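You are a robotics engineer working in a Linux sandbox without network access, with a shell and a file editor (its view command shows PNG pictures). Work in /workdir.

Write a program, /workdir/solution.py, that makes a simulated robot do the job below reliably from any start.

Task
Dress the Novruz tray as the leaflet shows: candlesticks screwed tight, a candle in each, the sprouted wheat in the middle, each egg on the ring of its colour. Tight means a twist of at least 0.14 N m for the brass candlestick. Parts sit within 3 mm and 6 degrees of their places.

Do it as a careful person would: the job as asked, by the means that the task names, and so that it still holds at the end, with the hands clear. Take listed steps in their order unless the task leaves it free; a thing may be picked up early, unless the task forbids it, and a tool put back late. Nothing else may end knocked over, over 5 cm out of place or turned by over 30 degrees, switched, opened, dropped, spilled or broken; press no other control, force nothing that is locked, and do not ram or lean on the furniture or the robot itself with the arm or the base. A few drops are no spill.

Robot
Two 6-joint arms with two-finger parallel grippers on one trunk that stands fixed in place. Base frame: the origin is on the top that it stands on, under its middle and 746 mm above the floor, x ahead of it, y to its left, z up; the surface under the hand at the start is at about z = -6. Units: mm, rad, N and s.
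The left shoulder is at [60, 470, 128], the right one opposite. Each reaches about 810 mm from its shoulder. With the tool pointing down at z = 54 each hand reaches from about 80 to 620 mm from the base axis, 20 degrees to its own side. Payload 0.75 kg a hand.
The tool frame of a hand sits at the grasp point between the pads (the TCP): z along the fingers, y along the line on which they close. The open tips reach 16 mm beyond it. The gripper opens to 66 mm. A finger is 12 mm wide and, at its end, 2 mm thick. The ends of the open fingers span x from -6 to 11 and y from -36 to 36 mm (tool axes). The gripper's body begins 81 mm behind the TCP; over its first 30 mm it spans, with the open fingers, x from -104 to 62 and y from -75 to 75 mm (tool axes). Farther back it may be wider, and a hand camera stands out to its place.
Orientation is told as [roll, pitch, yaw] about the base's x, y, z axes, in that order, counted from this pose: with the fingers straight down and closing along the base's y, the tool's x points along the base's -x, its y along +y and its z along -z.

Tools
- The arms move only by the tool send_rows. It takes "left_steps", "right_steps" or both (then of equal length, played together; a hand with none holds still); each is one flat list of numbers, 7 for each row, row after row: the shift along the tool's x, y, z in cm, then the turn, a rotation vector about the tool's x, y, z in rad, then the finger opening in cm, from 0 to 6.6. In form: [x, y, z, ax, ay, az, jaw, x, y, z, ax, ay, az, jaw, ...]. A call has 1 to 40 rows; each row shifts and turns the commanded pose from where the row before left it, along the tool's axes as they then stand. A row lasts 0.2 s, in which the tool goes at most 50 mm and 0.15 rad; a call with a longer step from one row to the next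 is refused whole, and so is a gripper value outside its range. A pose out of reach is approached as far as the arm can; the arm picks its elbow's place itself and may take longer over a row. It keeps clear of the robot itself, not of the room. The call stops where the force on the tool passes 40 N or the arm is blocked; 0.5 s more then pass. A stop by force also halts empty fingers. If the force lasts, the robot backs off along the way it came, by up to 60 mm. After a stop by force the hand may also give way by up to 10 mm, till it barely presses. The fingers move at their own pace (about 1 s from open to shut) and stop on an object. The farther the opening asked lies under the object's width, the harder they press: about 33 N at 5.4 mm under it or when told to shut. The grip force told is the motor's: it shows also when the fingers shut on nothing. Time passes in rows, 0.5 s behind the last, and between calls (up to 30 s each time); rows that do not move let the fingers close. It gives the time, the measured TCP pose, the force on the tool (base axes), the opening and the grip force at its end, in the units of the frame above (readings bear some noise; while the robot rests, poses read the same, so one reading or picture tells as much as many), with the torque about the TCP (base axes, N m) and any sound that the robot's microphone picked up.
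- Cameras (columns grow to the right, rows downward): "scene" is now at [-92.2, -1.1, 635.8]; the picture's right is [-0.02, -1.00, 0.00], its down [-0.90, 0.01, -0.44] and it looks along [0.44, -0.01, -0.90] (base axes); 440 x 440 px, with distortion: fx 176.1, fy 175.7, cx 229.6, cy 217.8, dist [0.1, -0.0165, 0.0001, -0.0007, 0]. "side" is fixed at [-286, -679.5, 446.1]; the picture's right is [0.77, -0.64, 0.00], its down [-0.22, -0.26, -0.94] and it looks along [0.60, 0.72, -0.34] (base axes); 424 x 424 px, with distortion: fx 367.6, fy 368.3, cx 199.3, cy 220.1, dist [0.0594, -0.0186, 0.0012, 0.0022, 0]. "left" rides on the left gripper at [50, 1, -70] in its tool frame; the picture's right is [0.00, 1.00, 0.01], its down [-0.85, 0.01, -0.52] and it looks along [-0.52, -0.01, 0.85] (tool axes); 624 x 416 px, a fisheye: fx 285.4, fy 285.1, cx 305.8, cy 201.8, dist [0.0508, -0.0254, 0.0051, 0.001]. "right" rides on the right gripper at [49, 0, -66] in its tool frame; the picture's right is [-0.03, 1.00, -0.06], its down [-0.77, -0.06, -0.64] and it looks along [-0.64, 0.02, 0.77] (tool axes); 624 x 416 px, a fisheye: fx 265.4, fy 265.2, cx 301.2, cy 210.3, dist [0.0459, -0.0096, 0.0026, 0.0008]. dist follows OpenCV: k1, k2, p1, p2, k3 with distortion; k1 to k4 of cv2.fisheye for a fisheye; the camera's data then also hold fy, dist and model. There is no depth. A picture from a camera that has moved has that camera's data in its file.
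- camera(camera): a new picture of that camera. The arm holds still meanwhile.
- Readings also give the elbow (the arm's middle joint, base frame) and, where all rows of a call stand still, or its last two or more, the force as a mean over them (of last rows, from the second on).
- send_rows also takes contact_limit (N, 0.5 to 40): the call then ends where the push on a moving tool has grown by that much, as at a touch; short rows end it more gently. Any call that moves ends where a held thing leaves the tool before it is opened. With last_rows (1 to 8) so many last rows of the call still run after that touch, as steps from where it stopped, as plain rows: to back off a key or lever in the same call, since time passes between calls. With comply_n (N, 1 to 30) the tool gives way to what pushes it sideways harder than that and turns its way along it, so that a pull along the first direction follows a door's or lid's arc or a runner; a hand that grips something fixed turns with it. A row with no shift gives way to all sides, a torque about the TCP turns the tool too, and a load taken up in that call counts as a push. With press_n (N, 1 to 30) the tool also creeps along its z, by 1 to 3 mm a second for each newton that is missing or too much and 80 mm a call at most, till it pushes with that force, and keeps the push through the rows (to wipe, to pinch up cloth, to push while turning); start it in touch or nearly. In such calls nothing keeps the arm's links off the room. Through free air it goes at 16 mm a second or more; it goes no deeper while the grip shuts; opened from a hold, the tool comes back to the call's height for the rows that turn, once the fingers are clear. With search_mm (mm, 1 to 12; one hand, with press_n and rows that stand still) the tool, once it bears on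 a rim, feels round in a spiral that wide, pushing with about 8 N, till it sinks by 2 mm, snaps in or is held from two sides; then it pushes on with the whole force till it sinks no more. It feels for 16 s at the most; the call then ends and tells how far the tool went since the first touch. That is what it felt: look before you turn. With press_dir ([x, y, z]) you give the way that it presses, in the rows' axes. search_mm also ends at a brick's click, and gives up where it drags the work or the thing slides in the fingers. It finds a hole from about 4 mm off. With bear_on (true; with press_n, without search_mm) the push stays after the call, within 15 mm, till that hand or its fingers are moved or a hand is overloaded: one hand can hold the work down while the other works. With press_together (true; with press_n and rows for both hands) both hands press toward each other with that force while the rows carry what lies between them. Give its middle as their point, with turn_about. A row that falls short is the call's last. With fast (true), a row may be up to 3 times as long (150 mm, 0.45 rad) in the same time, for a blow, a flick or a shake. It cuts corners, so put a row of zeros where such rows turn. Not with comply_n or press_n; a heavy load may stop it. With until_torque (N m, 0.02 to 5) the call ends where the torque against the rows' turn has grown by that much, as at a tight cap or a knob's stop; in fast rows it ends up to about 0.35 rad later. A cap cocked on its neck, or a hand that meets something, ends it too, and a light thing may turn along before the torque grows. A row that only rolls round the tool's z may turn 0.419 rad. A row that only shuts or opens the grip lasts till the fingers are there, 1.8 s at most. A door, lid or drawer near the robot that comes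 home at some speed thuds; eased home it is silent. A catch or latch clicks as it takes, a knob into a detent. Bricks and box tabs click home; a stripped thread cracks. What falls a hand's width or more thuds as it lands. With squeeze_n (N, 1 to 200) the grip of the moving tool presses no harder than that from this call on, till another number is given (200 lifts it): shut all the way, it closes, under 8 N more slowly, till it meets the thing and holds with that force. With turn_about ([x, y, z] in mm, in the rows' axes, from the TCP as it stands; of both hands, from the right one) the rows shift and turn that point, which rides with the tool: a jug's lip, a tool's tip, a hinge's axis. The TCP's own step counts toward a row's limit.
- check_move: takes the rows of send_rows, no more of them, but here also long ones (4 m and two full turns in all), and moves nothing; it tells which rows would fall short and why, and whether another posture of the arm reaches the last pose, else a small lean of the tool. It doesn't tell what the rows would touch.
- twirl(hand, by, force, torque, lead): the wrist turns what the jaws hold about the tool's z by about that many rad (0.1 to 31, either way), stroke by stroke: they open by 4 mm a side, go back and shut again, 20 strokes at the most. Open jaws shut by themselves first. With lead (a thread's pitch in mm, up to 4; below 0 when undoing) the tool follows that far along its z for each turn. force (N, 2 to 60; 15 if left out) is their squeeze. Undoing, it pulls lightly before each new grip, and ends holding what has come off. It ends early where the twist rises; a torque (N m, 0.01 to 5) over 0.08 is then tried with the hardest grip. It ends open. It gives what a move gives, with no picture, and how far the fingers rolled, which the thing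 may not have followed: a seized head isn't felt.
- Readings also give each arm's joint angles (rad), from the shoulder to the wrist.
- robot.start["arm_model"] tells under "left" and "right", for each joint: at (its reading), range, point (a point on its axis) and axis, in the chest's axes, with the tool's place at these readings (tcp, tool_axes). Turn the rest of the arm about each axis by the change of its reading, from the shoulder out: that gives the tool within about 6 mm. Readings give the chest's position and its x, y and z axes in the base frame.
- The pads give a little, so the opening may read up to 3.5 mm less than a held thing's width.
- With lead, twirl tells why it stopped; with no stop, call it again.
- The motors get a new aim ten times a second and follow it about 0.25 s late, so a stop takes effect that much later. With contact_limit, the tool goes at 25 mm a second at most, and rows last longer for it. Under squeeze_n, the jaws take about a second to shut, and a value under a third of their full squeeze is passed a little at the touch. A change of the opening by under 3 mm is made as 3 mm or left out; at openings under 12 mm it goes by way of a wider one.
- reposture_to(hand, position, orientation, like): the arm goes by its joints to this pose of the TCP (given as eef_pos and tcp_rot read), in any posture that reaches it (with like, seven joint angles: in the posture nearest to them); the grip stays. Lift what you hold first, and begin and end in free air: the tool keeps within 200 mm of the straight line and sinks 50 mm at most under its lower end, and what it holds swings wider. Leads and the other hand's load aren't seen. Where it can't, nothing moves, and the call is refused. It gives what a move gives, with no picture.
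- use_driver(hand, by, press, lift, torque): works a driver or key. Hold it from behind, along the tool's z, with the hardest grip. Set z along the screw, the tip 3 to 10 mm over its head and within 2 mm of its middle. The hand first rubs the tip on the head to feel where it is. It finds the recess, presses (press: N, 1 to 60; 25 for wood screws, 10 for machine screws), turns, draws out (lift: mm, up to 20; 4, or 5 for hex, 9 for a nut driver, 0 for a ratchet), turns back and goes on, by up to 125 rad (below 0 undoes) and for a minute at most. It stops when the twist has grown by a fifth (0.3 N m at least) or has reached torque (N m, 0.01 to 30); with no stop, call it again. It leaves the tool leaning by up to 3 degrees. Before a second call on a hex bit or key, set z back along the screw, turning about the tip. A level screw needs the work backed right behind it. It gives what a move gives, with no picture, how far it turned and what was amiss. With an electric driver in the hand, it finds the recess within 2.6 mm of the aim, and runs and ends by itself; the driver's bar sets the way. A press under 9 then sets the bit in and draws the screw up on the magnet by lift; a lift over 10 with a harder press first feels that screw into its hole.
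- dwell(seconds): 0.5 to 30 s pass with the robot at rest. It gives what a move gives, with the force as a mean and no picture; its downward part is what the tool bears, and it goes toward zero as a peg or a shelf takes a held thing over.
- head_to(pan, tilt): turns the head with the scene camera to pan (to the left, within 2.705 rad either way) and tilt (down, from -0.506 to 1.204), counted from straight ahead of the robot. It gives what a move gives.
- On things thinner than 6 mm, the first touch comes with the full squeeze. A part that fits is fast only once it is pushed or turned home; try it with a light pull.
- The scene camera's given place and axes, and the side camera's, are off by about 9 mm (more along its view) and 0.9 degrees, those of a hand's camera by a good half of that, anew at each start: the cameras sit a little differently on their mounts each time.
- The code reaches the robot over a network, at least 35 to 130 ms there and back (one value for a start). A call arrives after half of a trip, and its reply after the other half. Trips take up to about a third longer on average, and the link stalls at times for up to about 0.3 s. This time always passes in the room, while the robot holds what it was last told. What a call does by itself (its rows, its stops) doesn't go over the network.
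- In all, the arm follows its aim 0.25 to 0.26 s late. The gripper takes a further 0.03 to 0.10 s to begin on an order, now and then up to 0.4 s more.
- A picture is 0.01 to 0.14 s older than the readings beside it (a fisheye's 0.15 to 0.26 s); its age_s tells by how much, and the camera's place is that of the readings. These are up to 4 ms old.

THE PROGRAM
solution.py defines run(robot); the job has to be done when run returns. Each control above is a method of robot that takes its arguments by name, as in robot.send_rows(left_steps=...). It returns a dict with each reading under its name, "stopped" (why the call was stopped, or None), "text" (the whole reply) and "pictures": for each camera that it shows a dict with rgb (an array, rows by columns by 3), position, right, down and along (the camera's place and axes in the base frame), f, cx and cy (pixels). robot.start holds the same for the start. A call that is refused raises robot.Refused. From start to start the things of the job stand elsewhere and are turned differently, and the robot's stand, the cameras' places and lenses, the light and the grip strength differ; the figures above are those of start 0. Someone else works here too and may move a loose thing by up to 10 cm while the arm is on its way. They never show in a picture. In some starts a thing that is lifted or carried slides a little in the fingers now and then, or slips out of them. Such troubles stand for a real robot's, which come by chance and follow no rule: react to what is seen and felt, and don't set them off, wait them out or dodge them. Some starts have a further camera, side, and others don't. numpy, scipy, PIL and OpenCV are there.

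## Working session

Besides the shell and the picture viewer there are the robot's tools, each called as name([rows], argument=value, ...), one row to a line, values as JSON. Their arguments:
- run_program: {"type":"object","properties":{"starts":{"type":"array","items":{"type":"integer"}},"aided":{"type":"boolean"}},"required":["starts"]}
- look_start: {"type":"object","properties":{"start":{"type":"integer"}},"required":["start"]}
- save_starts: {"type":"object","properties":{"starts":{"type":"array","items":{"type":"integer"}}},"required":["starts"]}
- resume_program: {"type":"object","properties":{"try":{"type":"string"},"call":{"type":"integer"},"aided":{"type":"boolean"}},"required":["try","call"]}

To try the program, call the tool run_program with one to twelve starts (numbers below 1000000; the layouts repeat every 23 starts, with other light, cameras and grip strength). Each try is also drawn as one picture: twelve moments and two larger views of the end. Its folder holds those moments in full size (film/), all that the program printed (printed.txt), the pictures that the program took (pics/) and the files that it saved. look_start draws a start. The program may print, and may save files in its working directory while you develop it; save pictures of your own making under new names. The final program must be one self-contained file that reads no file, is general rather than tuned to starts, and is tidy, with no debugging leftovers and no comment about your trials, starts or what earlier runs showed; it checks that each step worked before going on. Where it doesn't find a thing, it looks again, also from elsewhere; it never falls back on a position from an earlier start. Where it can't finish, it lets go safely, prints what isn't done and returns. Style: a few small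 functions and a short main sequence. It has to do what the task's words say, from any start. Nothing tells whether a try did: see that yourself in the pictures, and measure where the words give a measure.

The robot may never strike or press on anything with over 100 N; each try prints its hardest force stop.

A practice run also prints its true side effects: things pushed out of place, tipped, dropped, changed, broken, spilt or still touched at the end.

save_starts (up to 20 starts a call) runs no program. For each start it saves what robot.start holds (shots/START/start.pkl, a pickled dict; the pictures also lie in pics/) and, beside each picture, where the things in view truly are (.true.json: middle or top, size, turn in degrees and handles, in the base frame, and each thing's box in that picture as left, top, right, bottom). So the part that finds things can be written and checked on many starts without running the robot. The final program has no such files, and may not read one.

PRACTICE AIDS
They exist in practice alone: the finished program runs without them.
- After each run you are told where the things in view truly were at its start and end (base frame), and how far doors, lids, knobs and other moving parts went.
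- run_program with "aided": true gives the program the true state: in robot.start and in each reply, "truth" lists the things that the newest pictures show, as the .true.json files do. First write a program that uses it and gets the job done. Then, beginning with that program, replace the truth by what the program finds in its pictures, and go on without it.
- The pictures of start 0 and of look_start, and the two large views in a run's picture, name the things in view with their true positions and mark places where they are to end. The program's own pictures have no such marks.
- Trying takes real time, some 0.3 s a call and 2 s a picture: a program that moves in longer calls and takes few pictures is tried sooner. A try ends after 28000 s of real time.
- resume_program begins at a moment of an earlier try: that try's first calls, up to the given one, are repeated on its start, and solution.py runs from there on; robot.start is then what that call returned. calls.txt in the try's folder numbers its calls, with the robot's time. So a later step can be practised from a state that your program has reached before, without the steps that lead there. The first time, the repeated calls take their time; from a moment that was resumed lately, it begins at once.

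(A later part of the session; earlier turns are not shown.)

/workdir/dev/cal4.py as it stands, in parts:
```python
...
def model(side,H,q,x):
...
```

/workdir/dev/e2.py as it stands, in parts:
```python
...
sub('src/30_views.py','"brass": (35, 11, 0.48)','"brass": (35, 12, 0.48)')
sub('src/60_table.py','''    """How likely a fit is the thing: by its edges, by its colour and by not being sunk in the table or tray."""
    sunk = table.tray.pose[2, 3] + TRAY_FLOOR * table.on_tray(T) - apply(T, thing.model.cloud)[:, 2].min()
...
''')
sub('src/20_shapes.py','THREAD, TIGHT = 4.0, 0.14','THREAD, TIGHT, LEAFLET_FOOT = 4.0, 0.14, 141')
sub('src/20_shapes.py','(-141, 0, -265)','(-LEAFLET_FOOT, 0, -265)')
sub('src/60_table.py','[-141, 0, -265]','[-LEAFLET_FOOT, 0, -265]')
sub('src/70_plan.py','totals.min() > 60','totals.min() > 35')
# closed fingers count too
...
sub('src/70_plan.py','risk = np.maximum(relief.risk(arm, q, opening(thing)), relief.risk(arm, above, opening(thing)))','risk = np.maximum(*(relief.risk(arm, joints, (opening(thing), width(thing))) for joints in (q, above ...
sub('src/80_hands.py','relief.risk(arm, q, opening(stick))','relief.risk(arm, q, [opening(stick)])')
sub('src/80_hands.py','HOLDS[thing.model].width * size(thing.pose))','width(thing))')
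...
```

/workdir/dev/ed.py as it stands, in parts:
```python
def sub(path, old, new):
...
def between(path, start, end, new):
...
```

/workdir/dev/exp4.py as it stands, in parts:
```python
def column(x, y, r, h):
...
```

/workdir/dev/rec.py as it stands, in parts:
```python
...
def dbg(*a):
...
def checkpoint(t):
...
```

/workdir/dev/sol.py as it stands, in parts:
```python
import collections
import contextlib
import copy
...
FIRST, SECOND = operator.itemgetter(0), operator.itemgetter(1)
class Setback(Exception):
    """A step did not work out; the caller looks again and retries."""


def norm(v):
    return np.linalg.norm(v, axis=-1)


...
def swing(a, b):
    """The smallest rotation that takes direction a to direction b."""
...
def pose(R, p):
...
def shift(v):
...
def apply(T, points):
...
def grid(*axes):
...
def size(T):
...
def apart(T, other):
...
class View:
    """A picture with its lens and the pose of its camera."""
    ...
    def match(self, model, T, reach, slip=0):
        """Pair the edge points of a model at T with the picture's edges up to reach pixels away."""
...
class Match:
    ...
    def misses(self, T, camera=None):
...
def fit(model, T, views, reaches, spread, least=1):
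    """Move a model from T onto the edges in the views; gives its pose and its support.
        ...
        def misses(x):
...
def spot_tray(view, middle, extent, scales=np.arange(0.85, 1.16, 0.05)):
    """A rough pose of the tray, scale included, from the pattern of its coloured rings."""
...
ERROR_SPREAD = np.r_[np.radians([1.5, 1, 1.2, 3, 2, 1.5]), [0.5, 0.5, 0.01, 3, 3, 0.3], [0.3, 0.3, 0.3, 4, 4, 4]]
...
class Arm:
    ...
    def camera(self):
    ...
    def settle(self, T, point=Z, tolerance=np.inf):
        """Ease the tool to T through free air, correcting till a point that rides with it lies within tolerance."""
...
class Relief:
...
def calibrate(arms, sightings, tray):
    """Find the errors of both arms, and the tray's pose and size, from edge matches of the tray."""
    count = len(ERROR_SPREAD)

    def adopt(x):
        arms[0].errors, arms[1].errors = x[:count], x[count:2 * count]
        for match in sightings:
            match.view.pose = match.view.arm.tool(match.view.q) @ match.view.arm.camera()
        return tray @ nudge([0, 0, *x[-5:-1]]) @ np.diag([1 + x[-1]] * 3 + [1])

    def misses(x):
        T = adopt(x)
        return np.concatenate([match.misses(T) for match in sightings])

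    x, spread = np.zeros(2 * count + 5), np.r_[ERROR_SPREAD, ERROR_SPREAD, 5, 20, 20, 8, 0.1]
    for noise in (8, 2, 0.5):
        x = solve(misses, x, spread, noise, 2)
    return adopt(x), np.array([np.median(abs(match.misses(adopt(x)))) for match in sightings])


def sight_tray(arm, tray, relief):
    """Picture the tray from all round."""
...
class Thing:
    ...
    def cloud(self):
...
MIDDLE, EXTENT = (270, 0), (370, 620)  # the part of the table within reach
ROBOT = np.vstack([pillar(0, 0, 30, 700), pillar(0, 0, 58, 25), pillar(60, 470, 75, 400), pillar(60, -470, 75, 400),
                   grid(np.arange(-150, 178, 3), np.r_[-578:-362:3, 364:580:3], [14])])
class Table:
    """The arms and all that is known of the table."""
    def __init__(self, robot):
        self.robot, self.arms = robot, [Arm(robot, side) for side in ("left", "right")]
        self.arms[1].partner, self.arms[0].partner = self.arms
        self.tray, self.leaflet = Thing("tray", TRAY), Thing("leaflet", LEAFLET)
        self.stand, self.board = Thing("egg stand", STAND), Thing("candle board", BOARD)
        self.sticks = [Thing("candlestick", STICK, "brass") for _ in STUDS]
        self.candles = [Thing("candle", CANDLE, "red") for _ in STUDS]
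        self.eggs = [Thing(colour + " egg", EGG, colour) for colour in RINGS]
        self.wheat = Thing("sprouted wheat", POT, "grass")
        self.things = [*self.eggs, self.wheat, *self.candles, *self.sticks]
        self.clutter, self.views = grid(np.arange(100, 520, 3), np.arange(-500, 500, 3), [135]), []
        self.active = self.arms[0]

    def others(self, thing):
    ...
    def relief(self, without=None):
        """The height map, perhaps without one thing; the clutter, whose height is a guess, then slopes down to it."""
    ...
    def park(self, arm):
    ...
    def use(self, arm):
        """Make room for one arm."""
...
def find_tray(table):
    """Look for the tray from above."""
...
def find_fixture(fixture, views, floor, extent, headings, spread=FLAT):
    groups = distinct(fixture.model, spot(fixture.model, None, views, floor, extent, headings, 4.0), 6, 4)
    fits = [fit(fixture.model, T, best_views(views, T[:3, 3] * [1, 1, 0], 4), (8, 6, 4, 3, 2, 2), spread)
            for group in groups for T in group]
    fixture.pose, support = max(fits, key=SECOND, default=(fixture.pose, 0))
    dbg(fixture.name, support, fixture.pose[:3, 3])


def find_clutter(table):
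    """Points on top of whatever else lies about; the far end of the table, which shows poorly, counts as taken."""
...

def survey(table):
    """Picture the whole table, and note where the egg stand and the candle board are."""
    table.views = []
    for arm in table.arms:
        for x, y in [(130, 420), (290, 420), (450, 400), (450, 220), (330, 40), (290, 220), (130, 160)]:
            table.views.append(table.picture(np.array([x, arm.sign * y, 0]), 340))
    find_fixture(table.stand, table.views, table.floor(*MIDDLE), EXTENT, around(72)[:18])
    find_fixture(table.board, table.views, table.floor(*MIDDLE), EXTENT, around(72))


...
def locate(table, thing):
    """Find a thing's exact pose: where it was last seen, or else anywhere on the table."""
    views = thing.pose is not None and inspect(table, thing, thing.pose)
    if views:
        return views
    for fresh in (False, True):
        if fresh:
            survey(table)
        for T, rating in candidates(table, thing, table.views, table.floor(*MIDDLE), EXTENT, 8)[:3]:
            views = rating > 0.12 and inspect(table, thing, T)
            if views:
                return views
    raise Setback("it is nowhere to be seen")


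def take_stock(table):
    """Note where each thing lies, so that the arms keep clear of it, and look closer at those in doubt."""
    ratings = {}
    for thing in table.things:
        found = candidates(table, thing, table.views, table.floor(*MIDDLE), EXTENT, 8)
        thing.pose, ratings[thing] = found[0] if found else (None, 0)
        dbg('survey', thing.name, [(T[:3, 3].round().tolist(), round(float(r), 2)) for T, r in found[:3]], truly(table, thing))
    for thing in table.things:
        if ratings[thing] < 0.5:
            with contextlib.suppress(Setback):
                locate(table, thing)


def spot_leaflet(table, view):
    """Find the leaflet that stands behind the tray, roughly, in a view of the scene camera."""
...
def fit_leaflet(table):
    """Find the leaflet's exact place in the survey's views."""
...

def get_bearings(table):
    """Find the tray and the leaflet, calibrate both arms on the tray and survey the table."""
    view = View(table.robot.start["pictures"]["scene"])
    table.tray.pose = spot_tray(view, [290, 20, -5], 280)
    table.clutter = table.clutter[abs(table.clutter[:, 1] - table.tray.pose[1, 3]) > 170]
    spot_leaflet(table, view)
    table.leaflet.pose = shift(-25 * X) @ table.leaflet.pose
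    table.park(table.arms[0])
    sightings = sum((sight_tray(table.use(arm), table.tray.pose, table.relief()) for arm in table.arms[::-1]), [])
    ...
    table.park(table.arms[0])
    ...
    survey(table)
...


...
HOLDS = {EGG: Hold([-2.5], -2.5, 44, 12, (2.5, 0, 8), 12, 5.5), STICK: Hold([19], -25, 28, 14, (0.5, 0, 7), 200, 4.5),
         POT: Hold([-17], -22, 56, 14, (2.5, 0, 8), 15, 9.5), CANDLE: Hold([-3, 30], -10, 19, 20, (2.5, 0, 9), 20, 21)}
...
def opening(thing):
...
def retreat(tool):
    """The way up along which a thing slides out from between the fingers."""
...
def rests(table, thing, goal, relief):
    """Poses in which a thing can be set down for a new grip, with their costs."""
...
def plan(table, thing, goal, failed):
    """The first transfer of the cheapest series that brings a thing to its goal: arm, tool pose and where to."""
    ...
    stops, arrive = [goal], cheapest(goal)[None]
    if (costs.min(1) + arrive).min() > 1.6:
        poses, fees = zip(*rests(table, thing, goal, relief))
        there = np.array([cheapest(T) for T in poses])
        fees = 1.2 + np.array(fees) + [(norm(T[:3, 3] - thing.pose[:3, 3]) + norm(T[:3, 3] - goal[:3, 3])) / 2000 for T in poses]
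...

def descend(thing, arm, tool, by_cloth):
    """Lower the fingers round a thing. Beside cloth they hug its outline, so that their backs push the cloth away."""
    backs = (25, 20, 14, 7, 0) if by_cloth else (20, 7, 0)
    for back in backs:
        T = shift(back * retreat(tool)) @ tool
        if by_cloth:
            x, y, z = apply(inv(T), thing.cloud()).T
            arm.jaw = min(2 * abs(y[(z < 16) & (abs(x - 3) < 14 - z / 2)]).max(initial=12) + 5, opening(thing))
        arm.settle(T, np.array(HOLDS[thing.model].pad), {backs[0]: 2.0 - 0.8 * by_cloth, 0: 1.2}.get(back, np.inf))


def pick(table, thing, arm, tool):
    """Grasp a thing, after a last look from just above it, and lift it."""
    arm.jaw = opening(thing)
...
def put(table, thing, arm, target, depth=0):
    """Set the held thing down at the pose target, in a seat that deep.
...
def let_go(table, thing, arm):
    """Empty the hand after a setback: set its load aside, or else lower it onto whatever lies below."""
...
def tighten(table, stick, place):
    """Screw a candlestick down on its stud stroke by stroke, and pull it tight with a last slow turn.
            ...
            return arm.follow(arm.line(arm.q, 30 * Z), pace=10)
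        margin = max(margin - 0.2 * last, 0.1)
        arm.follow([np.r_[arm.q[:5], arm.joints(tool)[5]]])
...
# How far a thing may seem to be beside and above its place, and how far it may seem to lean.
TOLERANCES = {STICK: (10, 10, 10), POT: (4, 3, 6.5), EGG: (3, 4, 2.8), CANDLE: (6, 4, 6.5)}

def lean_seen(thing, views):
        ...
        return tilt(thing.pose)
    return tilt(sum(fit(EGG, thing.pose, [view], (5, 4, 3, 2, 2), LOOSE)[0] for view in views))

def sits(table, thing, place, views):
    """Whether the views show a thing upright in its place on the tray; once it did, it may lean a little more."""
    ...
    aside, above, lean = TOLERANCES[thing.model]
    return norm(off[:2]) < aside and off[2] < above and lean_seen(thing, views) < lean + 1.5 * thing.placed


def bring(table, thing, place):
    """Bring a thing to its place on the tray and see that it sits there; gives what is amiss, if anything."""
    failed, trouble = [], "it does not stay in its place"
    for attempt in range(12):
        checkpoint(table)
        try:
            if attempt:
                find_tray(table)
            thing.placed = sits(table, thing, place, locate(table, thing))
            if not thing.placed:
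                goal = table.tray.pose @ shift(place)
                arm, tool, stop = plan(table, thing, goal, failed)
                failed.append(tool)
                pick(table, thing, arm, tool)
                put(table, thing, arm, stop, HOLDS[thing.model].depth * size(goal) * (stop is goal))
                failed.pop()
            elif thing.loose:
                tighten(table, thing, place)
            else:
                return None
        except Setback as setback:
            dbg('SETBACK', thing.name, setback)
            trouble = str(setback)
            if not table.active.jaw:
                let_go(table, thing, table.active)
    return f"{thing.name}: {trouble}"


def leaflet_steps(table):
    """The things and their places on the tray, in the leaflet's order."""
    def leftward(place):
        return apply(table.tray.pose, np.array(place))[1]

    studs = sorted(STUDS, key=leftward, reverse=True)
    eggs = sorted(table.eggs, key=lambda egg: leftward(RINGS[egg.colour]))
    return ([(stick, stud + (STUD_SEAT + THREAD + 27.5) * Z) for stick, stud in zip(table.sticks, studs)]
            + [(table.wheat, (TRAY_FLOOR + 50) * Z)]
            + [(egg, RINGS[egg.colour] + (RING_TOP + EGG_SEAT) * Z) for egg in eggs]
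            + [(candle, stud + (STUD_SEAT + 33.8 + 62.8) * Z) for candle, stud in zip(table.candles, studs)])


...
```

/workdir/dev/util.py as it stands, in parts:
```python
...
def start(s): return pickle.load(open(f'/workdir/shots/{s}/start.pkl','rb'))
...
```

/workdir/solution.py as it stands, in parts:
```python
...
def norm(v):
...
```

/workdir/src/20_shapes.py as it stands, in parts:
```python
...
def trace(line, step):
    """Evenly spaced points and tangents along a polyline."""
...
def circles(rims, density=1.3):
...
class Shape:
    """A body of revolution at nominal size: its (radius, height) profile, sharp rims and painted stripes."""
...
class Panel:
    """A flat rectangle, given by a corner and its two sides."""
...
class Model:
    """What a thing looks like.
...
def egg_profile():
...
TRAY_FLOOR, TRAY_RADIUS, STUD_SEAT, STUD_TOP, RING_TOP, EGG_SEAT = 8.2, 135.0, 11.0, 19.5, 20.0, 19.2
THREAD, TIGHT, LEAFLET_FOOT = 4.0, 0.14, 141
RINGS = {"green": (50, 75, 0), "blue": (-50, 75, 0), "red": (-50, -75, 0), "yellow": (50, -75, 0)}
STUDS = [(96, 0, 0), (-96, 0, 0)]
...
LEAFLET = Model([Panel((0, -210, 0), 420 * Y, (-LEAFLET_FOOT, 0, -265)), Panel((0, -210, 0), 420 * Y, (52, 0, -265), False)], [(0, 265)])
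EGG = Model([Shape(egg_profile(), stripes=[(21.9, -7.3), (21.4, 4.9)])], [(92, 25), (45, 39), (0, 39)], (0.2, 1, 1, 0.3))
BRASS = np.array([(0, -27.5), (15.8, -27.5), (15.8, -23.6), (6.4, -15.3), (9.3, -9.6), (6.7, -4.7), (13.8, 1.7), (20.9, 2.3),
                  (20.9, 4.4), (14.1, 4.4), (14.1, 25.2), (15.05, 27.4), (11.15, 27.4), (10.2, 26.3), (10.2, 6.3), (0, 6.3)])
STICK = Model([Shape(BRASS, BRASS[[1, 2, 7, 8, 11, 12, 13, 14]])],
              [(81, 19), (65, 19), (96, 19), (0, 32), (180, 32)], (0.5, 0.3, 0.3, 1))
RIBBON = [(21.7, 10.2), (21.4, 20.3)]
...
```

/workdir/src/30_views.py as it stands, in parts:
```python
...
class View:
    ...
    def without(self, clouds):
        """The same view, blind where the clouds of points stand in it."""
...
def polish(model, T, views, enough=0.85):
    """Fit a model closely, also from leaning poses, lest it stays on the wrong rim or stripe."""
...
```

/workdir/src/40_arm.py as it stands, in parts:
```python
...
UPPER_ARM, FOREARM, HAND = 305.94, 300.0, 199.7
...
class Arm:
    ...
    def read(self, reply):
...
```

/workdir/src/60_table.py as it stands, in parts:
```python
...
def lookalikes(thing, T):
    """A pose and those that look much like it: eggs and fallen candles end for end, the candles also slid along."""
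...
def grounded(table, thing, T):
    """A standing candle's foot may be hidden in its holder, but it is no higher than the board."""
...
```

```bash
cd /workdir/dev; cat > e3.py <<'EOF'
from ed import *
sub('src/10_geometry.py','import collections\n','''"""Dress the Novruz tray as the leaflet shows: candlesticks, sprouted wheat, eggs, candles.

The arms are first calibrated on pictures of the tray. Each thing is then found by fitting its outline in the hand
cameras' pictures, brought to its place, by way of a new grip if it lies badly, and looked at again to see that it
sits there. Lengths are in mm; poses are 4 x 4 matrices in the base frame.
"""
import collections
''')
sub('src/10_geometry.py','''retries."""
''','''retries."""


class DeadEnd(Exception):
    """A step cannot be done, however often it is tried."""
''')
sub('src/20_shapes.py','''EGG = Model([Shape(egg_profile(), stripes=[(21.9, -7.3), (21.4, 4.9)])], [(92, 25), (45, 39), (0, 39)], (0.2, 1, 1, 0.3))
''','''STRIPES = [(21.9, -7.3), (21.4, 4.9)]
EGG = Model([Shape(egg_profile(), stripes=STRIPES)], [(92, 25), (45, 39), (0, 39)], (0.2, 1, 1, 0.3))
EGG_ENDS = Model([Shape(egg_profile(), limbs=(9, 99), stripes=STRIPES), Shape(egg_profile(), limbs=(-99, -11))],
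                 (), (0.35, 1, 1, 0.1))
''')
sub('src/90_main.py','fit(EGG, thing.pose','fit(EGG_ENDS, thing.pose')
sub('src/90_main.py','EGG: (3, 4, 2.8)','EGG: (3, 4, 3.3)')
sub('src/90_main.py','lean + 1.5 * thing.placed','lean + 1.2 * thing.placed')
sub('src/80_hands.py','max(margin - 0.2 * last, 0.1)','max(margin - 0.25 * last, 0)')
between('src/80_hands.py','def descend(','def pick(','''def descend(thing, arm, tool, by_cloth):
    """Lower the fingers round a thing. Beside cloth they hug its outline, so that their backs push the cloth away."""
    pad = np.array(HOLDS[thing.model].pad)
    stages = {25: 1.2, 20: np.inf, 14: np.inf} if by_cloth else {20: 2.0}
    for back, tolerance in {**stages, 7: np.inf, 0: 1.2}.items():
        T = shift(back * retreat(tool)) @ tool
        if by_cloth:
            x, y, z = apply(inv(T), thing.cloud()).T
            arm.jaw = min(2 * abs(y[(z < 16) & (abs(x - 3) < 14 - z / 2)]).max(initial=12) + 5, opening(thing))
        arm.settle(T, pad, tolerance)


''')
# calibration check
sub('src/50_calib.py','''    """Find the errors of both arms, and the tray's pose and size, from edge matches of the tray."""
    count = len(ERROR_SPREAD)
''','''    """Find the errors of both arms from edge matches of the tray; gives its pose and size, if the matches agree."""
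    count = len(ERROR_SPREAD)
    if any(sum(match.view.arm is arm for match in sightings) < 3 for arm in arms):
        return None
''')
sub('src/50_calib.py','''    return adopt(x), np.array([np.median(abs(match.misses(adopt(x)))) for match in sightings])
''','''    dbg('misses', np.array([np.median(abs(match.misses(adopt(x)))) for match in sightings]))
    if np.median(abs(misses(x))) < 1:
        return adopt(x)
    adopt(0 * x)
    return None
''')
between('src/60_table.py','def get_bearings(',None,'''def scene_view(table):
    table.park(table.active)
    return View(table.robot.camera(camera="scene")["pictures"]["scene"])


def calibrate_on_tray(table):
    """Find the tray and the leaflet roughly by the scene camera, then calibrate both arms on the tray."""
    view = View(table.robot.start["pictures"]["scene"])
    for _ in range(3):
        rough = table.tray.pose = spot_tray(view, [*MIDDLE, -5], 300)
        table.clutter = UNSEEN[abs(UNSEEN[:, 1] - rough[1, 3]) > 170]
        spot_leaflet(table, view)
        table.leaflet.pose = shift(-25 * X) @ table.leaflet.pose
        sightings = sum((sight_tray(table.use(arm), rough, table.relief()) for arm in table.arms[::-1]), [])
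        exact = calibrate(table.arms, sightings, rough)
        if exact is not None:
            dbg('calibrated', exact[:3, 3], size(exact) * 270)
            return exact
        view = scene_view(table)
    raise DeadEnd("the tray does not show well enough")


def get_bearings(table):
    """Calibrate the arms, and find all that stands on the table."""
    tray = table.tray.pose = calibrate_on_tray(table)
    view = scene_view(table)
    seen = spot_tray(view, tray[:3, 3], 200)
    view.pose[:3, :3] = swing(*((T - view.pose)[:3, 3] for T in (seen, tray))) @ view.pose[:3, :3]
    spot_leaflet(table, view)
    survey(table, 340)
    fit_leaflet(table)
    take_stock(table)
    table.clutter = find_clutter(table)
''')
sub('src/60_table.py','''        self.clutter, self.views = grid(np.arange(100, 520, 3), np.arange(-500, 500, 3), [135]), []
        self.active = self.arms[0]
''','''        self.clutter, self.views, self.active = UNSEEN, [], self.arms[0]
''')
sub('src/60_table.py','''ROBOT = np.vstack''','''UNSEEN = grid(np.arange(100, 520, 3), np.arange(-500, 500, 3), [135])  # what may stand there before it is looked at
ROBOT = np.vstack''')
sub('src/60_table.py','def survey(table):','def survey(table, distance):')
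sub('src/60_table.py','arm.sign * y, 0]), 340))','arm.sign * y, 0]), distance))')
sub('src/60_table.py','''    for fresh in (False, True):
        if fresh:
            survey(table)
''','''    for distance in (None, 340, 270, 310):
        if distance:
            survey(table, distance)
''')
sub('src/60_table.py','''    raise Setback("it is nowhere to be seen")''','''    raise DeadEnd(f"the {thing.name} is nowhere to be seen")''')
sub('src/60_table.py','with contextlib.suppress(Setback):','with contextlib.suppress(Setback, DeadEnd):')
sub('src/60_table.py','''    fixture.pose, support = max(fits, key=SECOND, default=(fixture.pose, 0))
    dbg(fixture.name, support,''','''    fixture.pose, _ = max(fits, key=SECOND, default=(fixture.pose, 0))
    if fixture.pose is None:
        raise DeadEnd(f"the {fixture.name} is nowhere to be seen")
    dbg(fixture.name, _,''')
sub('src/70_plan.py','''    if (costs.min(1) + arrive).min() > 1.6:
        poses, fees = zip(*rests(table, thing, goal, relief))
''','''    between = (costs.min(1) + arrive).min() > 1.6 and rests(table, thing, goal, relief)
    if between:
        poses, fees = zip(*between)
''')
between('src/90_main.py','def bring(',None,'''def bring(table, thing, place):
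    """Bring a thing to its place on the tray and see that it sits there."""
    failed, trouble = [], "it does not stay in its place"
    for attempt in range(12):
        checkpoint(table)
        try:
            if attempt:
                find_tray(table)
            thing.placed = sits(table, thing, place, locate(table, thing))
            if not thing.placed:
                goal = table.tray.pose @ shift(place)
                arm, tool, stop = plan(table, thing, goal, failed)
                failed.append(tool)
                pick(table, thing, arm, tool)
                put(table, thing, arm, stop, HOLDS[thing.model].depth * size(goal) * (stop is goal))
                failed.pop()
            elif thing.loose:
                tighten(table, thing, place)
            else:
                return
        except Setback as setback:
            dbg('SETBACK', thing.name, setback)
            trouble = str(setback)
            print(f"Setback with the {thing.name}: {trouble}.")
            if not table.active.jaw:
                let_go(table, thing, table.active)
    raise DeadEnd(f"trouble with the {thing.name}: {trouble}")


def propped(table, egg):
    """Whether an egg lies against a lower one, and may roll off when that is taken."""
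    return egg.pose is not None and any(apart(egg.pose, other.pose) < 62 * size(egg.pose) and (egg.pose - other.pose)[2, 3] > 4
                                        for other in table.others(egg) if other.model is EGG)


def leaflet_steps(table):
    """The things and their places on the tray, in the leaflet's order."""
    def leftward(place):
        return apply(table.tray.pose, np.array(place))[1]

    studs = sorted(STUDS, key=leftward, reverse=True)
    eggs = sorted(table.eggs, key=lambda egg: (not propped(table, egg), leftward(RINGS[egg.colour])))
    return ([(stick, stud + (STUD_SEAT + THREAD + 27.5) * Z) for stick, stud in zip(table.sticks, studs)]
            + [(table.wheat, (TRAY_FLOOR + 50) * Z)]
            + [(egg, RINGS[egg.colour] + (RING_TOP + EGG_SEAT) * Z) for egg in eggs]
            + [(candle, stud + (STUD_SEAT + 33.8 + 62.8) * Z) for candle, stud in zip(table.candles, studs)])


def dress_tray(table):
    """Take the leaflet's steps, then see once more to all that a later step may have disturbed."""
    steps = leaflet_steps(table)
    steps[:0] = [] if 'resume' not in dir(REC) else REC.resume(steps)  # dbg
    for thing, place in steps + [step for step in steps[:-1] if step[0].model is not STICK]:
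        bring(table, thing, place)


def run(robot):
    table = Table(robot)
    try:
        get_bearings(table)
        dress_tray(table)
        print("The tray is dressed.")
    except (Setback, DeadEnd) as trouble:
        missing = [thing.name for thing in table.things if thing.loose or not thing.placed]
        print(f"Stopped: {trouble}. Not done: {', '.join(missing) or 'the last check'}.")
    for arm in table.arms:
        with contextlib.suppress(Setback):
            table.park(arm)
''')
sub('src/90_main.py',"    steps[:0] = [] if 'resume' not in dir(REC) else REC.resume(steps)  # dbg\n","    dbg('order', drop_done(steps))\n")
open('/workdir/dev/rec.py','a').write('''def drop_done(steps):
    steps[:]=[s for s in steps if s[0].loose or not s[0].placed]; return [s[0].name for s in steps]
''')
EOF
python3 e3.py
cat > build.sh <<'EOF'
#!/bin/bash
# usage: build.sh [experiment.py]  -> dev build with recorder; build.sh final -> clean
cd /workdir; cat src/*.py > dev/sol.py; grep -vE '^\s*(dbg|shot|checkpoint)\(' dev/sol.py > dev/final.py
if [ "$1" = final ]; then cp dev/final.py solution.py; else cat dev/sol.py ${1:+dev/$1} dev/rec.py > solution.py; fi
python3 -m py_compile solution.py
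EOF
./build.sh final; cd ..; grep -vE '^\s*(dbg|shot|checkpoint)\(' -n src/*.py | awk -F: '{l=$0; sub(/^[^:]*:[^:]*:/,"",l); if (length(l)>120) print $1":"$2":"l}'; wc solution.py
```

```text
src/20_shapes.py:35:        self.cloud, self.rims, self.stripes = circles(trace(profile, 3)[0]) + at, circles(rims, density), circles(stripes, 7)
src/20_shapes.py:66:        self.cloud = corner + grid(*[np.linspace(0, 1, int(norm(np.array(side)) / 3)) for side in (first, second)]) @ [first, second]
src/20_shapes.py:117:LEAFLET = Model([Panel((0, -210, 0), 420 * Y, (-LEAFLET_FOOT, 0, -265)), Panel((0, -210, 0), 420 * Y, (52, 0, -265), False)], [(0, 265)])
src/20_shapes.py:122:BRASS = np.array([(0, -27.5), (15.8, -27.5), (15.8, -23.6), (6.4, -15.3), (9.3, -9.6), (6.7, -4.7), (13.8, 1.7), (20.9, 2.3),
src/20_shapes.py:123:                  (20.9, 4.4), (14.1, 4.4), (14.1, 25.2), (15.05, 27.4), (11.15, 27.4), (10.2, 26.3), (10.2, 6.3), (0, 6.3)])
src/20_shapes.py:127:WHEAT = [(0, -50), (25, -50), (25.1, -38.7), (27.8, -31), (28.2, -28.6), (27.6, -8.5), (22.4, -8.5), *RIBBON, (27, 52), (0, 52)]
src/30_views.py:42:        self.clear = np.float32(np.minimum(row.max() - abs(row), column.max() - np.hypot(column, row * self.fisheye)) - 1)
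src/30_views.py:69:        return np.exp(-np.minimum(off * off, 30)) * np.clip((s - pale) / 0.25, 0, 1) * np.clip((v * s - 0.04) / 0.04, 0, 1)
src/30_views.py:178:    return cv2.morphologyEx(image, cv2.MORPH_OPEN, cv2.getStructuringElement(cv2.MORPH_ELLIPSE, (int(radius) * 2 + 1,) * 2))
src/30_views.py:206:            scores = [cv2.filter2D(m, -1, k, borderType=cv2.BORDER_CONSTANT) for m, k in zip(maps[z], stencil(model, R, cell))]
src/40_arm.py:18:    return pose(tool.as_matrix(), shoulder + UPPER_ARM * upper.apply(Z) + FOREARM * fore.apply(Z) + HAND * tool.apply(Z))
src/45_moving.py:49:ARCHES = [(0, 0, 0), (0, -0.3, 0.15), (0, -0.35, 0.5), (0, -0.7, 0.8), (0, 0, -0.3), (0.35, -0.2, 0.1), (-0.35, -0.2, 0.1)]
src/60_table.py:56:        fixtures = [fixture for fixture in (self.tray, self.leaflet, self.stand, self.board) if fixture.pose is not None]
src/60_table.py:66:        return view.without(other.cloud()[::5] for other in self.others(thing) if norm(other.pose[:3, 3] - eye) < norm(point - eye))
src/60_table.py:156:    """How likely a fit is the thing: by its edges and colour, and by not being sunk in the table or a drawing on the leaflet."""
src/60_table.py:166:    taken = cKDTree(np.vstack([apply(other.pose, 0.5 * other.model.cloud[::9]) for other in table.others(thing)] + [ROBOT[:1]]))
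src/60_table.py:213:    fits = [polish(thing.model, T, views) for guess in guesses for T in lookalikes(thing, grounded(table, thing, guess))]
src/70_plan.py:93:        fees = 1.2 + np.array(fees) + [(norm(T[:3, 3] - thing.pose[:3, 3]) + norm(T[:3, 3] - goal[:3, 3])) / 2000 for T in poses]
src/80_hands.py:200:    """The arm, tool pose and angle of the longest free turn of a hand on a candlestick; far out, the hand leans a bit."""
src/80_hands.py:208:            strokes += [(arm, arm.tool(q[run][0]), np.ptp(rolls[run])) for run, in ndimage.find_objects(*ndimage.label(free))]
src/90_main.py:58:    return egg.pose is not None and any(apart(egg.pose, other.pose) < 62 * size(egg.pose) and (egg.pose - other.pose)[2, 3] > 4
 1616 10198 78002 solution.py
```

```bash
cd /workdir/dev; cat > e4.py <<'EOF'
from ed import *
S='src/20_shapes.py'
sub(S,'''        self.cloud, self.rims, self.stripes = circles(trace(profile, 3)[0]) + at, circles(rims, density), circles(stripes, 7)
''','''        self.cloud = circles(trace(profile, 3)[0]) + at
        self.rims, self.stripes = circles(rims, density), circles(stripes, 7)
''')
sub(S,'''        self.cloud = corner + grid(*[np.linspace(0, 1, int(norm(np.array(side)) / 3)) for side in (first, second)]) @ [first, second]
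''','''        shares = grid(*[np.linspace(0, 1, int(norm(side) / 3)) for side in (first, second)])
        self.cloud = corner + shares @ [first, second]
''')
sub(S,'''-265)), Panel((0, -210, 0)''','''-265)),
                 Panel((0, -210, 0)''')
between(S,'BRASS = ','STICK = ','''BRASS = np.array([(0, -27.5), (15.8, -27.5), (15.8, -23.6), (6.4, -15.3), (9.3, -9.6), (6.7, -4.7), (13.8, 1.7),
                  (20.9, 2.3), (20.9, 4.4), (14.1, 4.4), (14.1, 25.2), (15.05, 27.4), (11.15, 27.4), (10.2, 26.3),
                  (10.2, 6.3), (0, 6.3)])
''')
sub(S,'(22.4, -8.5), *RIBBON','(22.4, -8.5),\n         *RIBBON')
V='src/30_views.py'
sub(V,'''        self.clear = np.float32(np.minimum(row.max() - abs(row), column.max() - np.hypot(column, row * self.fisheye)) - 1)
''','''        inside = np.minimum(row.max() - abs(row), column.max() - np.hypot(column, row * self.fisheye))
        self.clear = np.float32(inside - 1)  # how many pixels it is to the nearest blind spot
''')
sub(V,'''        return np.exp(-np.minimum(off * off, 30)) * np.clip((s - pale) / 0.25, 0, 1) * np.clip((v * s - 0.04) / 0.04, 0, 1)
''','''        vivid = np.clip((s - pale) / 0.25, 0, 1) * np.clip((v * s - 0.04) / 0.04, 0, 1)
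        return np.exp(-np.minimum(off * off, 30)) * vivid
''')
sub(V,'''    return cv2.morphologyEx(image, cv2.MORPH_OPEN, cv2.getStructuringElement(cv2.MORPH_ELLIPSE, (int(radius) * 2 + 1,) * 2))
''','''    disc = cv2.getStructuringElement(cv2.MORPH_ELLIPSE, (int(radius) * 2 + 1,) * 2)
    return cv2.morphologyEx(image, cv2.MORPH_OPEN, disc)
''')
sub(V,'cv2.BORDER_CONSTANT) for m, k','cv2.BORDER_CONSTANT)\n                      for m, k')
sub('src/40_arm.py','''    return pose(tool.as_matrix(), shoulder + UPPER_ARM * upper.apply(Z) + FOREARM * fore.apply(Z) + HAND * tool.apply(Z))
''','''    wrist = shoulder + UPPER_ARM * upper.apply(Z) + FOREARM * fore.apply(Z)
    return pose(tool.as_matrix(), wrist + HAND * tool.apply(Z))
''')
sub('src/45_moving.py','(0, 0, -0.3), (0.35','(0, 0, -0.3),\n          (0.35')
T='src/60_table.py'
sub(T,'[fixture for fixture in (self.tray, self.leaflet, self.stand, self.board) if fixture.pose is not None]','[thing for thing in (self.tray, self.leaflet, self.stand, self.board) if thing.pose is not None]')
sub(T,'''        return view.without(other.cloud()[::5] for other in self.others(thing) if norm(other.pose[:3, 3] - eye) < norm(point - eye))
''','''        nearer = [other for other in self.others(thing) if norm(other.pose[:3, 3] - eye) < norm(point - eye)]
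        return view.without(other.cloud()[::5] for other in nearer)
''')
sub(T,'by its edges and colour, and by not being sunk in the table or a drawing on the leaflet.','by its edges and colour, unless it is sunk in the table or in the leaflet.')
sub(T,'''    taken = cKDTree(np.vstack([apply(other.pose, 0.5 * other.model.cloud[::9]) for other in table.others(thing)] + [ROBOT[:1]]))
''','''    cores = [apply(other.pose, 0.5 * other.model.cloud[::9]) for other in table.others(thing)]
    taken = cKDTree(np.vstack([ROBOT[:1], *cores]))
''')
sub(T,'''    fits = [polish(thing.model, T, views) for guess in guesses for T in lookalikes(thing, grounded(table, thing, guess))]
''','''    guesses = [T for guess in guesses for T in lookalikes(thing, grounded(table, thing, guess))]
    fits = [polish(thing.model, T, views) for T in guesses]
''')
sub('src/70_plan.py','(norm(T[:3, 3] - thing.pose[:3, 3]) + norm(T[:3, 3] - goal[:3, 3]))','(apart(T, thing.pose) + apart(T, goal))')
H='src/80_hands.py'
sub(H,'far out, the hand leans a bit.','far out, the hand leans.')
sub(H,'''            strokes += [(arm, arm.tool(q[run][0]), np.ptp(rolls[run])) for run, in ndimage.find_objects(*ndimage.label(free))]
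''','''            for span in ndimage.find_objects(*ndimage.label(free)):
                strokes.append((arm, arm.tool(q[span][0]), np.ptp(rolls[span])))
''')
between('src/90_main.py','    return egg.pose is not None and any','\n\ndef leaflet_steps','''    if egg.pose is None:
        return False
    lower = [other for other in table.others(egg) if other.model is EGG and (egg.pose - other.pose)[2, 3] > 4]
    return any(apart(egg.pose, other.pose) < 62 * size(egg.pose) for other in lower)
''')
EOF
python3 e4.py; ./build.sh final; cd ..; awk 'length>120' solution.py; cat > dev/lint.py <<'EOF'
import ast,re,builtins,symtable
s=open('/workdir/dev/final.py').read(); t=ast.parse(s)
g={}; exec(compile(s,'f','exec'),g)
def walk(tb):
    for x in tb.get_symbols():
        if x.is_global() and x.is_referenced() and x.get_name() not in g and not hasattr(builtins,x.get_name()): print('undefined',x.get_name(),tb.get_name())
        if tb.get_type()==symtable.SymbolTableType.FUNCTION and x.is_local() and not x.is_referenced() and x.get_name() not in('_','.0','self') and not any(x.get_name() in c.get_identifiers() for c in tb.get_children()): print('unused local',x.get_name(),tb.get_name())
    for c in tb.get_children(): walk(c)
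walk(symtable.symtable(s,'f','exec'))
for n in list(g)+[f.name for f in ast.walk(t) if isinstance(f,ast.FunctionDef)]:
    if not n.startswith('__') and len(re.findall(r'\b'+n+r'\b',s))<2: print('unused',n)
EOF
python3 dev/lint.py; cd dev; python3 t75.py | head -3
```

```text
undefined at top
unused local at blend
unused local marks blend
unused local density circles
unused local eye edges
unused local eye edges
unused local model fit
unused local moved misses
unused local striped stencil
unused local colour tinted
unused local points tinted
unused local widest polish
unused local kernel spot_tray
unused local uv spot_tray
unused local gap finger_points
unused local spine hand_points
unused local q genexpr
unused local T misses
unused local thing others
unused local point unhidden
unused local eye unhidden
unused local spread find_fixture
unused local taken candidates
unused local slides lookalikes
unused local lying rests
unused local failed plan
unused local T cheapest
unused least_squares
plan blue egg left lean -63.0 pick 2.265082941672951 total 3.0484481000625028 to 0 1.5401240517246494e-05
1.9259305000305176
plan red egg left lean 99.0 pick 0.24396849536666376 total 4.528462290402989 to [100.  200.   20.3] 100.0
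```

```bash
cd /workdir; sed -i '/least_squares/d' src/10_geometry.py; dev/build.sh final; cp -r src src_026; head -30 solution.py
```

```text
"""Dress the Novruz tray as the leaflet shows: candlesticks, sprouted wheat, eggs, candles.

The arms are first calibrated on pictures of the tray. Each thing is then found by fitting its outline in the hand
cameras' pictures, brought to its place, by way of a new grip if it lies badly, and looked at again to see that it
sits there. Lengths are in mm; poses are 4 x 4 matrices in the base frame.
"""
import collections
import contextlib
import copy
import functools
import itertools
import operator

import cv2
import numpy as np
from numpy.linalg import inv
from scipy import ndimage
from scipy.spatial import cKDTree
from scipy.spatial.transform import Rotation

# ---------------------------------------------------------------- geometry

X, Y, Z = np.eye(3)
DOWN = np.diag([-1.0, 1.0, -1.0])
FIRST, SECOND = operator.itemgetter(0), operator.itemgetter(1)


class Setback(Exception):
    """A step did not work out; the caller looks again and retries."""
```

run_program(starts=[33,95,97,99,92,106])

```text
start 33: the simulator could not run this start; take another

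start 95: the program ran to its end; ended at 1311 s after 682 calls; force stops 0; side effects: none; picture: runs/026_start95/film.png
truly, at the start (base frame, mm): copper novruz tray middle [241.0, 30.0, 9.0], turned 179.0 degrees; green dyed egg middle [107.0, 291.0, 21.0], turned 30.0 degrees; blue dyed egg middle [321.0, 176.0, 21.0], turned -83.0 degrees; yellow dyed egg middle [386.0, 181.0, 21.0], turned -17.0 degrees; red dyed egg middle [372.0, 406.0, 21.0], turned 80.0 degrees; red novruz candle middle [338.0, -207.0, 74.0], turned 90.0 degrees; red novruz candle middle [334.0, -271.0, 74.0], turned -6.0 degrees; pot of sprouted wheat middle [252.0, -345.0, 60.0], turned -81.0 degrees; brass candlestick middle [236.0, -175.0, 28.0], turned -160.0 degrees; brass candlestick middle [282.0, -253.0, 28.0], turned -11.0 degrees; egg stand middle [311.0, 294.0, 9.0], turned -87.0 degrees; candle board middle [270.0, -261.0, 16.0], turned -94.0 degrees; leaflet middle [544.0, -51.0, 131.0], turned -97.0 degrees; blue jeans middle [421.0, 531.0, 32.0], its own corners (two of the hem, then the upper outer ends) [[594.0, 572.0, 22.0], [454.0, 629.0, 24.0], [347.0, 637.0, 1.0], [393.0, 536.0, 5.0]], the middle of its top edge [336.0, 554.0, 0.0], 24% lying open
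truly, at the end (base frame, mm): copper novruz tray middle [241.0, 30.0, 9.0], turned 179.0 degrees; green dyed egg middle [187.0, -49.0, 39.0], turned -90.0 degrees; blue dyed egg middle [292.0, -52.0, 39.0], turned -154.0 degrees; yellow dyed egg middle [190.0, 111.0, 39.0], turned 152.0 degrees; red dyed egg middle [297.0, 108.0, 39.0], turned 115.0 degrees; red novruz candle middle [139.0, 32.0, 113.0], turned -121.0 degrees; red novruz candle middle [344.0, 27.0, 113.0], turned 13.0 degrees; pot of sprouted wheat middle [241.0, 30.0, 60.0], turned -113.0 degrees; brass candlestick middle [344.0, 27.0, 39.0], turned -98.0 degrees; brass candlestick middle [139.0, 32.0, 39.0], turned -43.0 degrees; yellow t-shirt middle [342.0, -524.0, 34.0], its own corners (two of the hem, then the upper outer ends) [[353.0, -444.0, 0.0], [366.0, -521.0, 0.0], [243.0, -533.0, -1.0], [420.0, -469.0, 1.0]], the middle of its top edge [283.0, -611.0, 0.0], 17% lying open; blue jeans middle [420.0, 529.0, 30.0], its own corners (two of the hem, then the upper outer ends) [[594.0, 573.0, 20.0], [454.0, 628.0, 24.0], [346.0, 636.0, 1.0], [393.0, 536.0, 5.0]], the middle of its top edge [336.0, 554.0, 0.0], 24% lying open; egg stand middle [309.0, 294.0, 9.0], turned -88.0 degrees; candle board middle [269.0, -262.0, 16.0], turned -94.0 degrees; tin of metal polish middle [557.0, -442.0, 30.0], turned -67.0 degrees; spool of red ribbon middle [572.0, -591.0, 31.0], turned -100.0 degrees
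The tray is dressed.

start 97: the program ran to its end; ended at 1678 s after 937 calls; force stops 0; side effects: none; picture: runs/026_start97/film.png
truly, at the start (base frame, mm): copper novruz tray middle [243.0, 14.0, 1.0], turned 2.0 degrees; green dyed egg middle [179.0, 275.0, 22.0], turned -16.0 degrees; blue dyed egg middle [163.0, 218.0, 13.0], turned 147.0 degrees; yellow dyed egg middle [204.0, 448.0, 13.0], turned 149.0 degrees; red dyed egg middle [349.0, 151.0, 13.0], turned 126.0 degrees; red novruz candle middle [387.0, -187.0, 66.0], turned -41.0 degrees; red novruz candle middle [392.0, -251.0, 66.0], turned -54.0 degrees; pot of sprouted wheat middle [414.0, -334.0, 53.0], turned -85.0 degrees; brass candlestick middle [317.0, -272.0, 21.0], turned 64.0 degrees; brass candlestick middle [235.0, -335.0, 18.0], turned -142.0 degrees; candle board middle [328.0, -251.0, 9.0], turned -85.0 degrees; leaflet middle [558.0, -26.0, 123.0], turned -94.0 degrees; egg stand middle [256.0, 292.0, 1.0], turned -71.0 degrees; yellow t-shirt middle [439.0, -501.0, 26.0], its own corners (two of the hem, then the upper outer ends) [[436.0, -420.0, -8.0], [461.0, -494.0, -8.0], [343.0, -527.0, -9.0], [506.0, -433.0, -7.0]], the middle of its top edge [396.0, -597.0, -8.0], 17% lying open
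truly, at the end (base frame, mm): copper novruz tray middle [243.0, 13.0, 1.0], turned 2.0 degrees; green dyed egg middle [294.0, 95.0, 31.0], turned -58.0 degrees; blue dyed egg middle [187.0, 92.0, 32.0], turned 76.0 degrees; yellow dyed egg middle [298.0, -66.0, 31.0], turned -178.0 degrees; red dyed egg middle [191.0, -68.0, 31.0], turned -178.0 degrees; red novruz candle middle [140.0, 11.0, 106.0], turned 11.0 degrees; red novruz candle middle [345.0, 16.0, 106.0], turned -41.0 degrees; pot of sprouted wheat middle [243.0, 14.0, 53.0], turned -54.0 degrees; brass candlestick middle [140.0, 11.0, 32.0], turned 9.0 degrees; brass candlestick middle [346.0, 16.0, 32.0], turned -108.0 degrees; blue jeans middle [331.0, 552.0, 25.0], its own corners (two of the hem, then the upper outer ends) [[495.0, 622.0, 14.0], [347.0, 654.0, 16.0], [241.0, 643.0, -7.0], [304.0, 552.0, -3.0]], the middle of its top edge [244.0, 559.0, -8.0], 24% lying open; yellow t-shirt middle [439.0, -501.0, 26.0], its own corners (two of the hem, then the upper outer ends) [[436.0, -420.0, -8.0], [461.0, -494.0, -8.0], [343.0, -527.0, -9.0], [506.0, -433.0, -7.0]], the middle of its top edge [396.0, -597.0, -8.0], 17% lying open; egg stand middle [255.0, 292.0, 1.0], turned -71.0 degrees; candle board middle [326.0, -251.0, 9.0], turned -85.0 degrees; spool of red ribbon middle [599.0, -553.0, 23.0], turned -26.0 degrees
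The tray is dressed.

start 99: the program ran to its end; ended at 1466 s after 807 calls; force stops 0; side effects: none; picture: runs/026_start99/film.png
truly, at the start (base frame, mm): copper novruz tray middle [292.0, 87.0, 7.0], turned -84.0 degrees; green dyed egg middle [205.0, 437.0, 17.0], turned 151.0 degrees; blue dyed egg middle [231.0, 245.0, 17.0], turned -171.0 degrees; yellow dyed egg middle [363.0, 385.0, 34.0], turned 78.0 degrees; red dyed egg middle [418.0, 297.0, 18.0], turned -56.0 degrees; red novruz candle middle [333.0, -162.0, 65.0], turned -62.0 degrees; red novruz candle middle [298.0, -230.0, 65.0], turned 139.0 degrees; pot of sprouted wheat middle [340.0, -297.0, 53.0], turned 25.0 degrees; brass candlestick middle [156.0, -252.0, 17.0], turned 103.0 degrees; brass candlestick middle [272.0, -188.0, 25.0], turned -113.0 degrees; candle board middle [268.0, -204.0, 14.0], turned -99.0 degrees; egg stand middle [322.0, 351.0, 7.0], turned -96.0 degrees; leaflet middle [559.0, 51.0, 130.0], turned -92.0 degrees; yellow t-shirt middle [343.0, -469.0, 33.0], its own corners (two of the hem, then the upper outer ends) [[354.0, -390.0, -1.0], [366.0, -467.0, -1.0], [243.0, -477.0, -1.0], [421.0, -415.0, 1.0]], the middle of its top edge [282.0, -556.0, -1.0], 17% lying open
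truly, at the end (base frame, mm): copper novruz tray middle [290.0, 85.0, 7.0], turned -86.0 degrees; green dyed egg middle [363.0, 42.0, 34.0], turned 154.0 degrees; blue dyed egg middle [358.0, 136.0, 34.0], turned 124.0 degrees; yellow dyed egg middle [222.0, 33.0, 35.0], turned 55.0 degrees; red dyed egg middle [216.0, 127.0, 35.0], turned -162.0 degrees; red novruz candle middle [295.0, -6.0, 100.0], turned -47.0 degrees; red novruz candle middle [284.0, 175.0, 100.0], turned 98.0 degrees; pot of sprouted wheat middle [290.0, 84.0, 53.0], turned -157.0 degrees; brass candlestick middle [295.0, -6.0, 34.0], turned 50.0 degrees; brass candlestick middle [284.0, 175.0, 34.0], turned -22.0 degrees; yellow t-shirt middle [343.0, -469.0, 33.0], its own corners (two of the hem, then the upper outer ends) [[354.0, -390.0, -1.0], [366.0, -467.0, -1.0], [243.0, -477.0, -1.0], [421.0, -415.0, 1.0]], the middle of its top edge [282.0, -556.0, -1.0], 17% lying open; blue jeans middle [431.0, 585.0, 32.0], its own corners (two of the hem, then the upper outer ends) [[604.0, 624.0, 22.0], [465.0, 683.0, 24.0], [359.0, 691.0, 0.0], [404.0, 590.0, 4.0]], the middle of its top edge [347.0, 608.0, -1.0], 24% lying open; egg stand middle [321.0, 351.0, 7.0], turned -96.0 degrees; spool of red ribbon middle [498.0, -472.0, 35.0], turned -63.0 degrees; tin of metal polish middle [571.0, -363.0, 27.0], turned -104.0 degrees; candle board middle [267.0, -206.0, 14.0], turned -100.0 degrees
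Setback with the sprouted wheat: stopped in row 8 (right hand): the held thing left the tool; the commanded pose is now the measured one.
The tray is dressed.

start 92: the program ran to its end; ended at 1527 s after 830 calls; force stops 0; side effects: none; picture: runs/026_start92/film.png
truly, at the start (base frame, mm): copper novruz tray middle [317.0, -15.0, 4.0], turned -93.0 degrees; green dyed egg middle [375.0, 381.0, 16.0], turned 86.0 degrees; blue dyed egg middle [486.0, 238.0, 16.0], turned -142.0 degrees; yellow dyed egg middle [271.0, 152.0, 16.0], turned -87.0 degrees; red dyed egg middle [228.0, 331.0, 24.0], turned -118.0 degrees; red novruz candle middle [366.0, -251.0, 68.0], turned -176.0 degrees; red novruz candle middle [400.0, -308.0, 68.0], turned 104.0 degrees; pot of sprouted wheat middle [359.0, -399.0, 54.0], turned 2.0 degrees; brass candlestick middle [308.0, -234.0, 23.0], turned -143.0 degrees; brass candlestick middle [278.0, -351.0, 23.0], turned -14.0 degrees; egg stand middle [309.0, 261.0, 4.0], turned -93.0 degrees; candle board middle [337.0, -307.0, 12.0], turned -85.0 degrees; leaflet middle [588.0, 3.0, 126.0], turned -91.0 degrees; blue jeans middle [380.0, 513.0, 28.0], its own corners (two of the hem, then the upper outer ends) [[546.0, 578.0, 17.0], [400.0, 615.0, 20.0], [293.0, 608.0, -4.0], [353.0, 514.0, 0.0]], the middle of its top edge [294.0, 524.0, -5.0], 24% lying open
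truly, at the end (base frame, mm): copper novruz tray middle [317.0, -15.0, 4.0], turned -92.0 degrees; green dyed egg middle [393.0, -71.0, 35.0], turned -139.0 degrees; blue dyed egg middle [398.0, 34.0, 34.0], turned -62.0 degrees; yellow dyed egg middle [236.0, -64.0, 34.0], turned -152.0 degrees; red dyed egg middle [241.0, 41.0, 34.0], turned 177.0 degrees; red novruz candle middle [321.0, 86.0, 107.0], turned -109.0 degrees; red novruz candle middle [312.0, -115.0, 107.0], turned 134.0 degrees; pot of sprouted wheat middle [317.0, -14.0, 54.0], turned -82.0 degrees; brass candlestick middle [312.0, -115.0, 34.0], turned -144.0 degrees; brass candlestick middle [321.0, 85.0, 34.0], turned 31.0 degrees; blue jeans middle [381.0, 512.0, 23.0], its own corners (two of the hem, then the upper outer ends) [[547.0, 580.0, 9.0], [401.0, 615.0, 19.0], [293.0, 607.0, -4.0], [353.0, 514.0, 0.0]], the middle of its top edge [294.0, 524.0, -5.0], 24% lying open; yellow t-shirt middle [448.0, -544.0, 27.0], its own corners (two of the hem, then the upper outer ends) [[448.0, -462.0, -5.0], [471.0, -536.0, -5.0], [353.0, -569.0, -5.0], [518.0, -478.0, -3.0]], the middle of its top edge [402.0, -637.0, -5.0], 17% lying open; candle board middle [334.0, -307.0, 12.0], turned -86.0 degrees; egg stand middle [309.0, 261.0, 4.0], turned -93.0 degrees; tin of metal polish middle [616.0, -447.0, 26.0], turned -110.0 degrees; spool of red ribbon middle [635.0, -606.0, 28.0], turned -85.0 degrees
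Setback with the sprouted wheat: stopped in row 5 (right hand): the held thing left the tool; the commanded pose is now the measured one.
Setback with the sprouted wheat: stopped in row 8 (right hand): the held thing left the tool; the commanded pose is now the measured one.
The tray is dressed.

start 106: the program ran to its end; ended at 1358 s after 732 calls; force stops 0; side effects: none; picture: runs/026_start106/film.png
truly, at the start (base frame, mm): copper novruz tray middle [343.0, -53.0, 9.0], turned -91.0 degrees; green dyed egg middle [288.0, 107.0, 19.0], turned -146.0 degrees; blue dyed egg middle [375.0, 347.0, 19.0], turned 88.0 degrees; yellow dyed egg middle [342.0, 276.0, 37.0], turned 30.0 degrees; red dyed egg middle [364.0, 136.0, 20.0], turned -144.0 degrees; red novruz candle middle [426.0, -239.0, 69.0], turned 167.0 degrees; red novruz candle middle [437.0, -298.0, 69.0], turned -106.0 degrees; pot of sprouted wheat middle [428.0, -355.0, 56.0], turned -74.0 degrees; brass candlestick middle [204.0, -231.0, 18.0], turned -143.0 degrees; brass candlestick middle [340.0, -357.0, 27.0], turned -111.0 degrees; egg stand middle [307.0, 232.0, 8.0], turned -83.0 degrees; candle board middle [378.0, -304.0, 15.0], turned -80.0 degrees; leaflet middle [592.0, 47.0, 131.0], turned -85.0 degrees; blue jeans middle [368.0, 482.0, 33.0], its own corners (two of the hem, then the upper outer ends) [[531.0, 554.0, 22.0], [383.0, 585.0, 24.0], [277.0, 573.0, 1.0], [341.0, 482.0, 5.0]], the middle of its top edge [281.0, 489.0, 0.0], 24% lying open
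truly, at the end (base frame, mm): copper novruz tray middle [342.0, -54.0, 9.0], turned -91.0 degrees; green dyed egg middle [416.0, -105.0, 38.0], turned -106.0 degrees; blue dyed egg middle [418.0, -5.0, 36.0], turned 29.0 degrees; yellow dyed egg middle [267.0, -102.0, 36.0], turned 149.0 degrees; red dyed egg middle [268.0, -3.0, 37.0], turned 144.0 degrees; red novruz candle middle [344.0, 42.0, 106.0], turned -124.0 degrees; red novruz candle middle [341.0, -149.0, 106.0], turned -78.0 degrees; pot of sprouted wheat middle [342.0, -53.0, 56.0], turned -65.0 degrees; brass candlestick middle [341.0, -149.0, 37.0], turned -117.0 degrees; brass candlestick middle [344.0, 42.0, 37.0], turned 74.0 degrees; blue jeans middle [368.0, 482.0, 33.0], its own corners (two of the hem, then the upper outer ends) [[529.0, 551.0, 27.0], [384.0, 585.0, 25.0], [275.0, 573.0, 2.0], [341.0, 482.0, 5.0]], the middle of its top edge [281.0, 489.0, 0.0], 24% lying open; yellow t-shirt middle [482.0, -569.0, 34.0], its own corners (two of the hem, then the upper outer ends) [[479.0, -489.0, 0.0], [505.0, -562.0, 0.0], [386.0, -596.0, 0.0], [549.0, -502.0, 1.0]], the middle of its top edge [439.0, -666.0, 0.0], 17% lying open; candle board middle [376.0, -305.0, 15.0], turned -80.0 degrees; egg stand middle [304.0, 232.0, 9.0], turned -83.0 degrees; spool of red ribbon middle [633.0, -552.0, 35.0], turned -107.0 degrees
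Setback with the candlestick: stopped in row 12 (right hand): the held thing left the tool; the commanded pose is now the measured one.
The tray is dressed.
```

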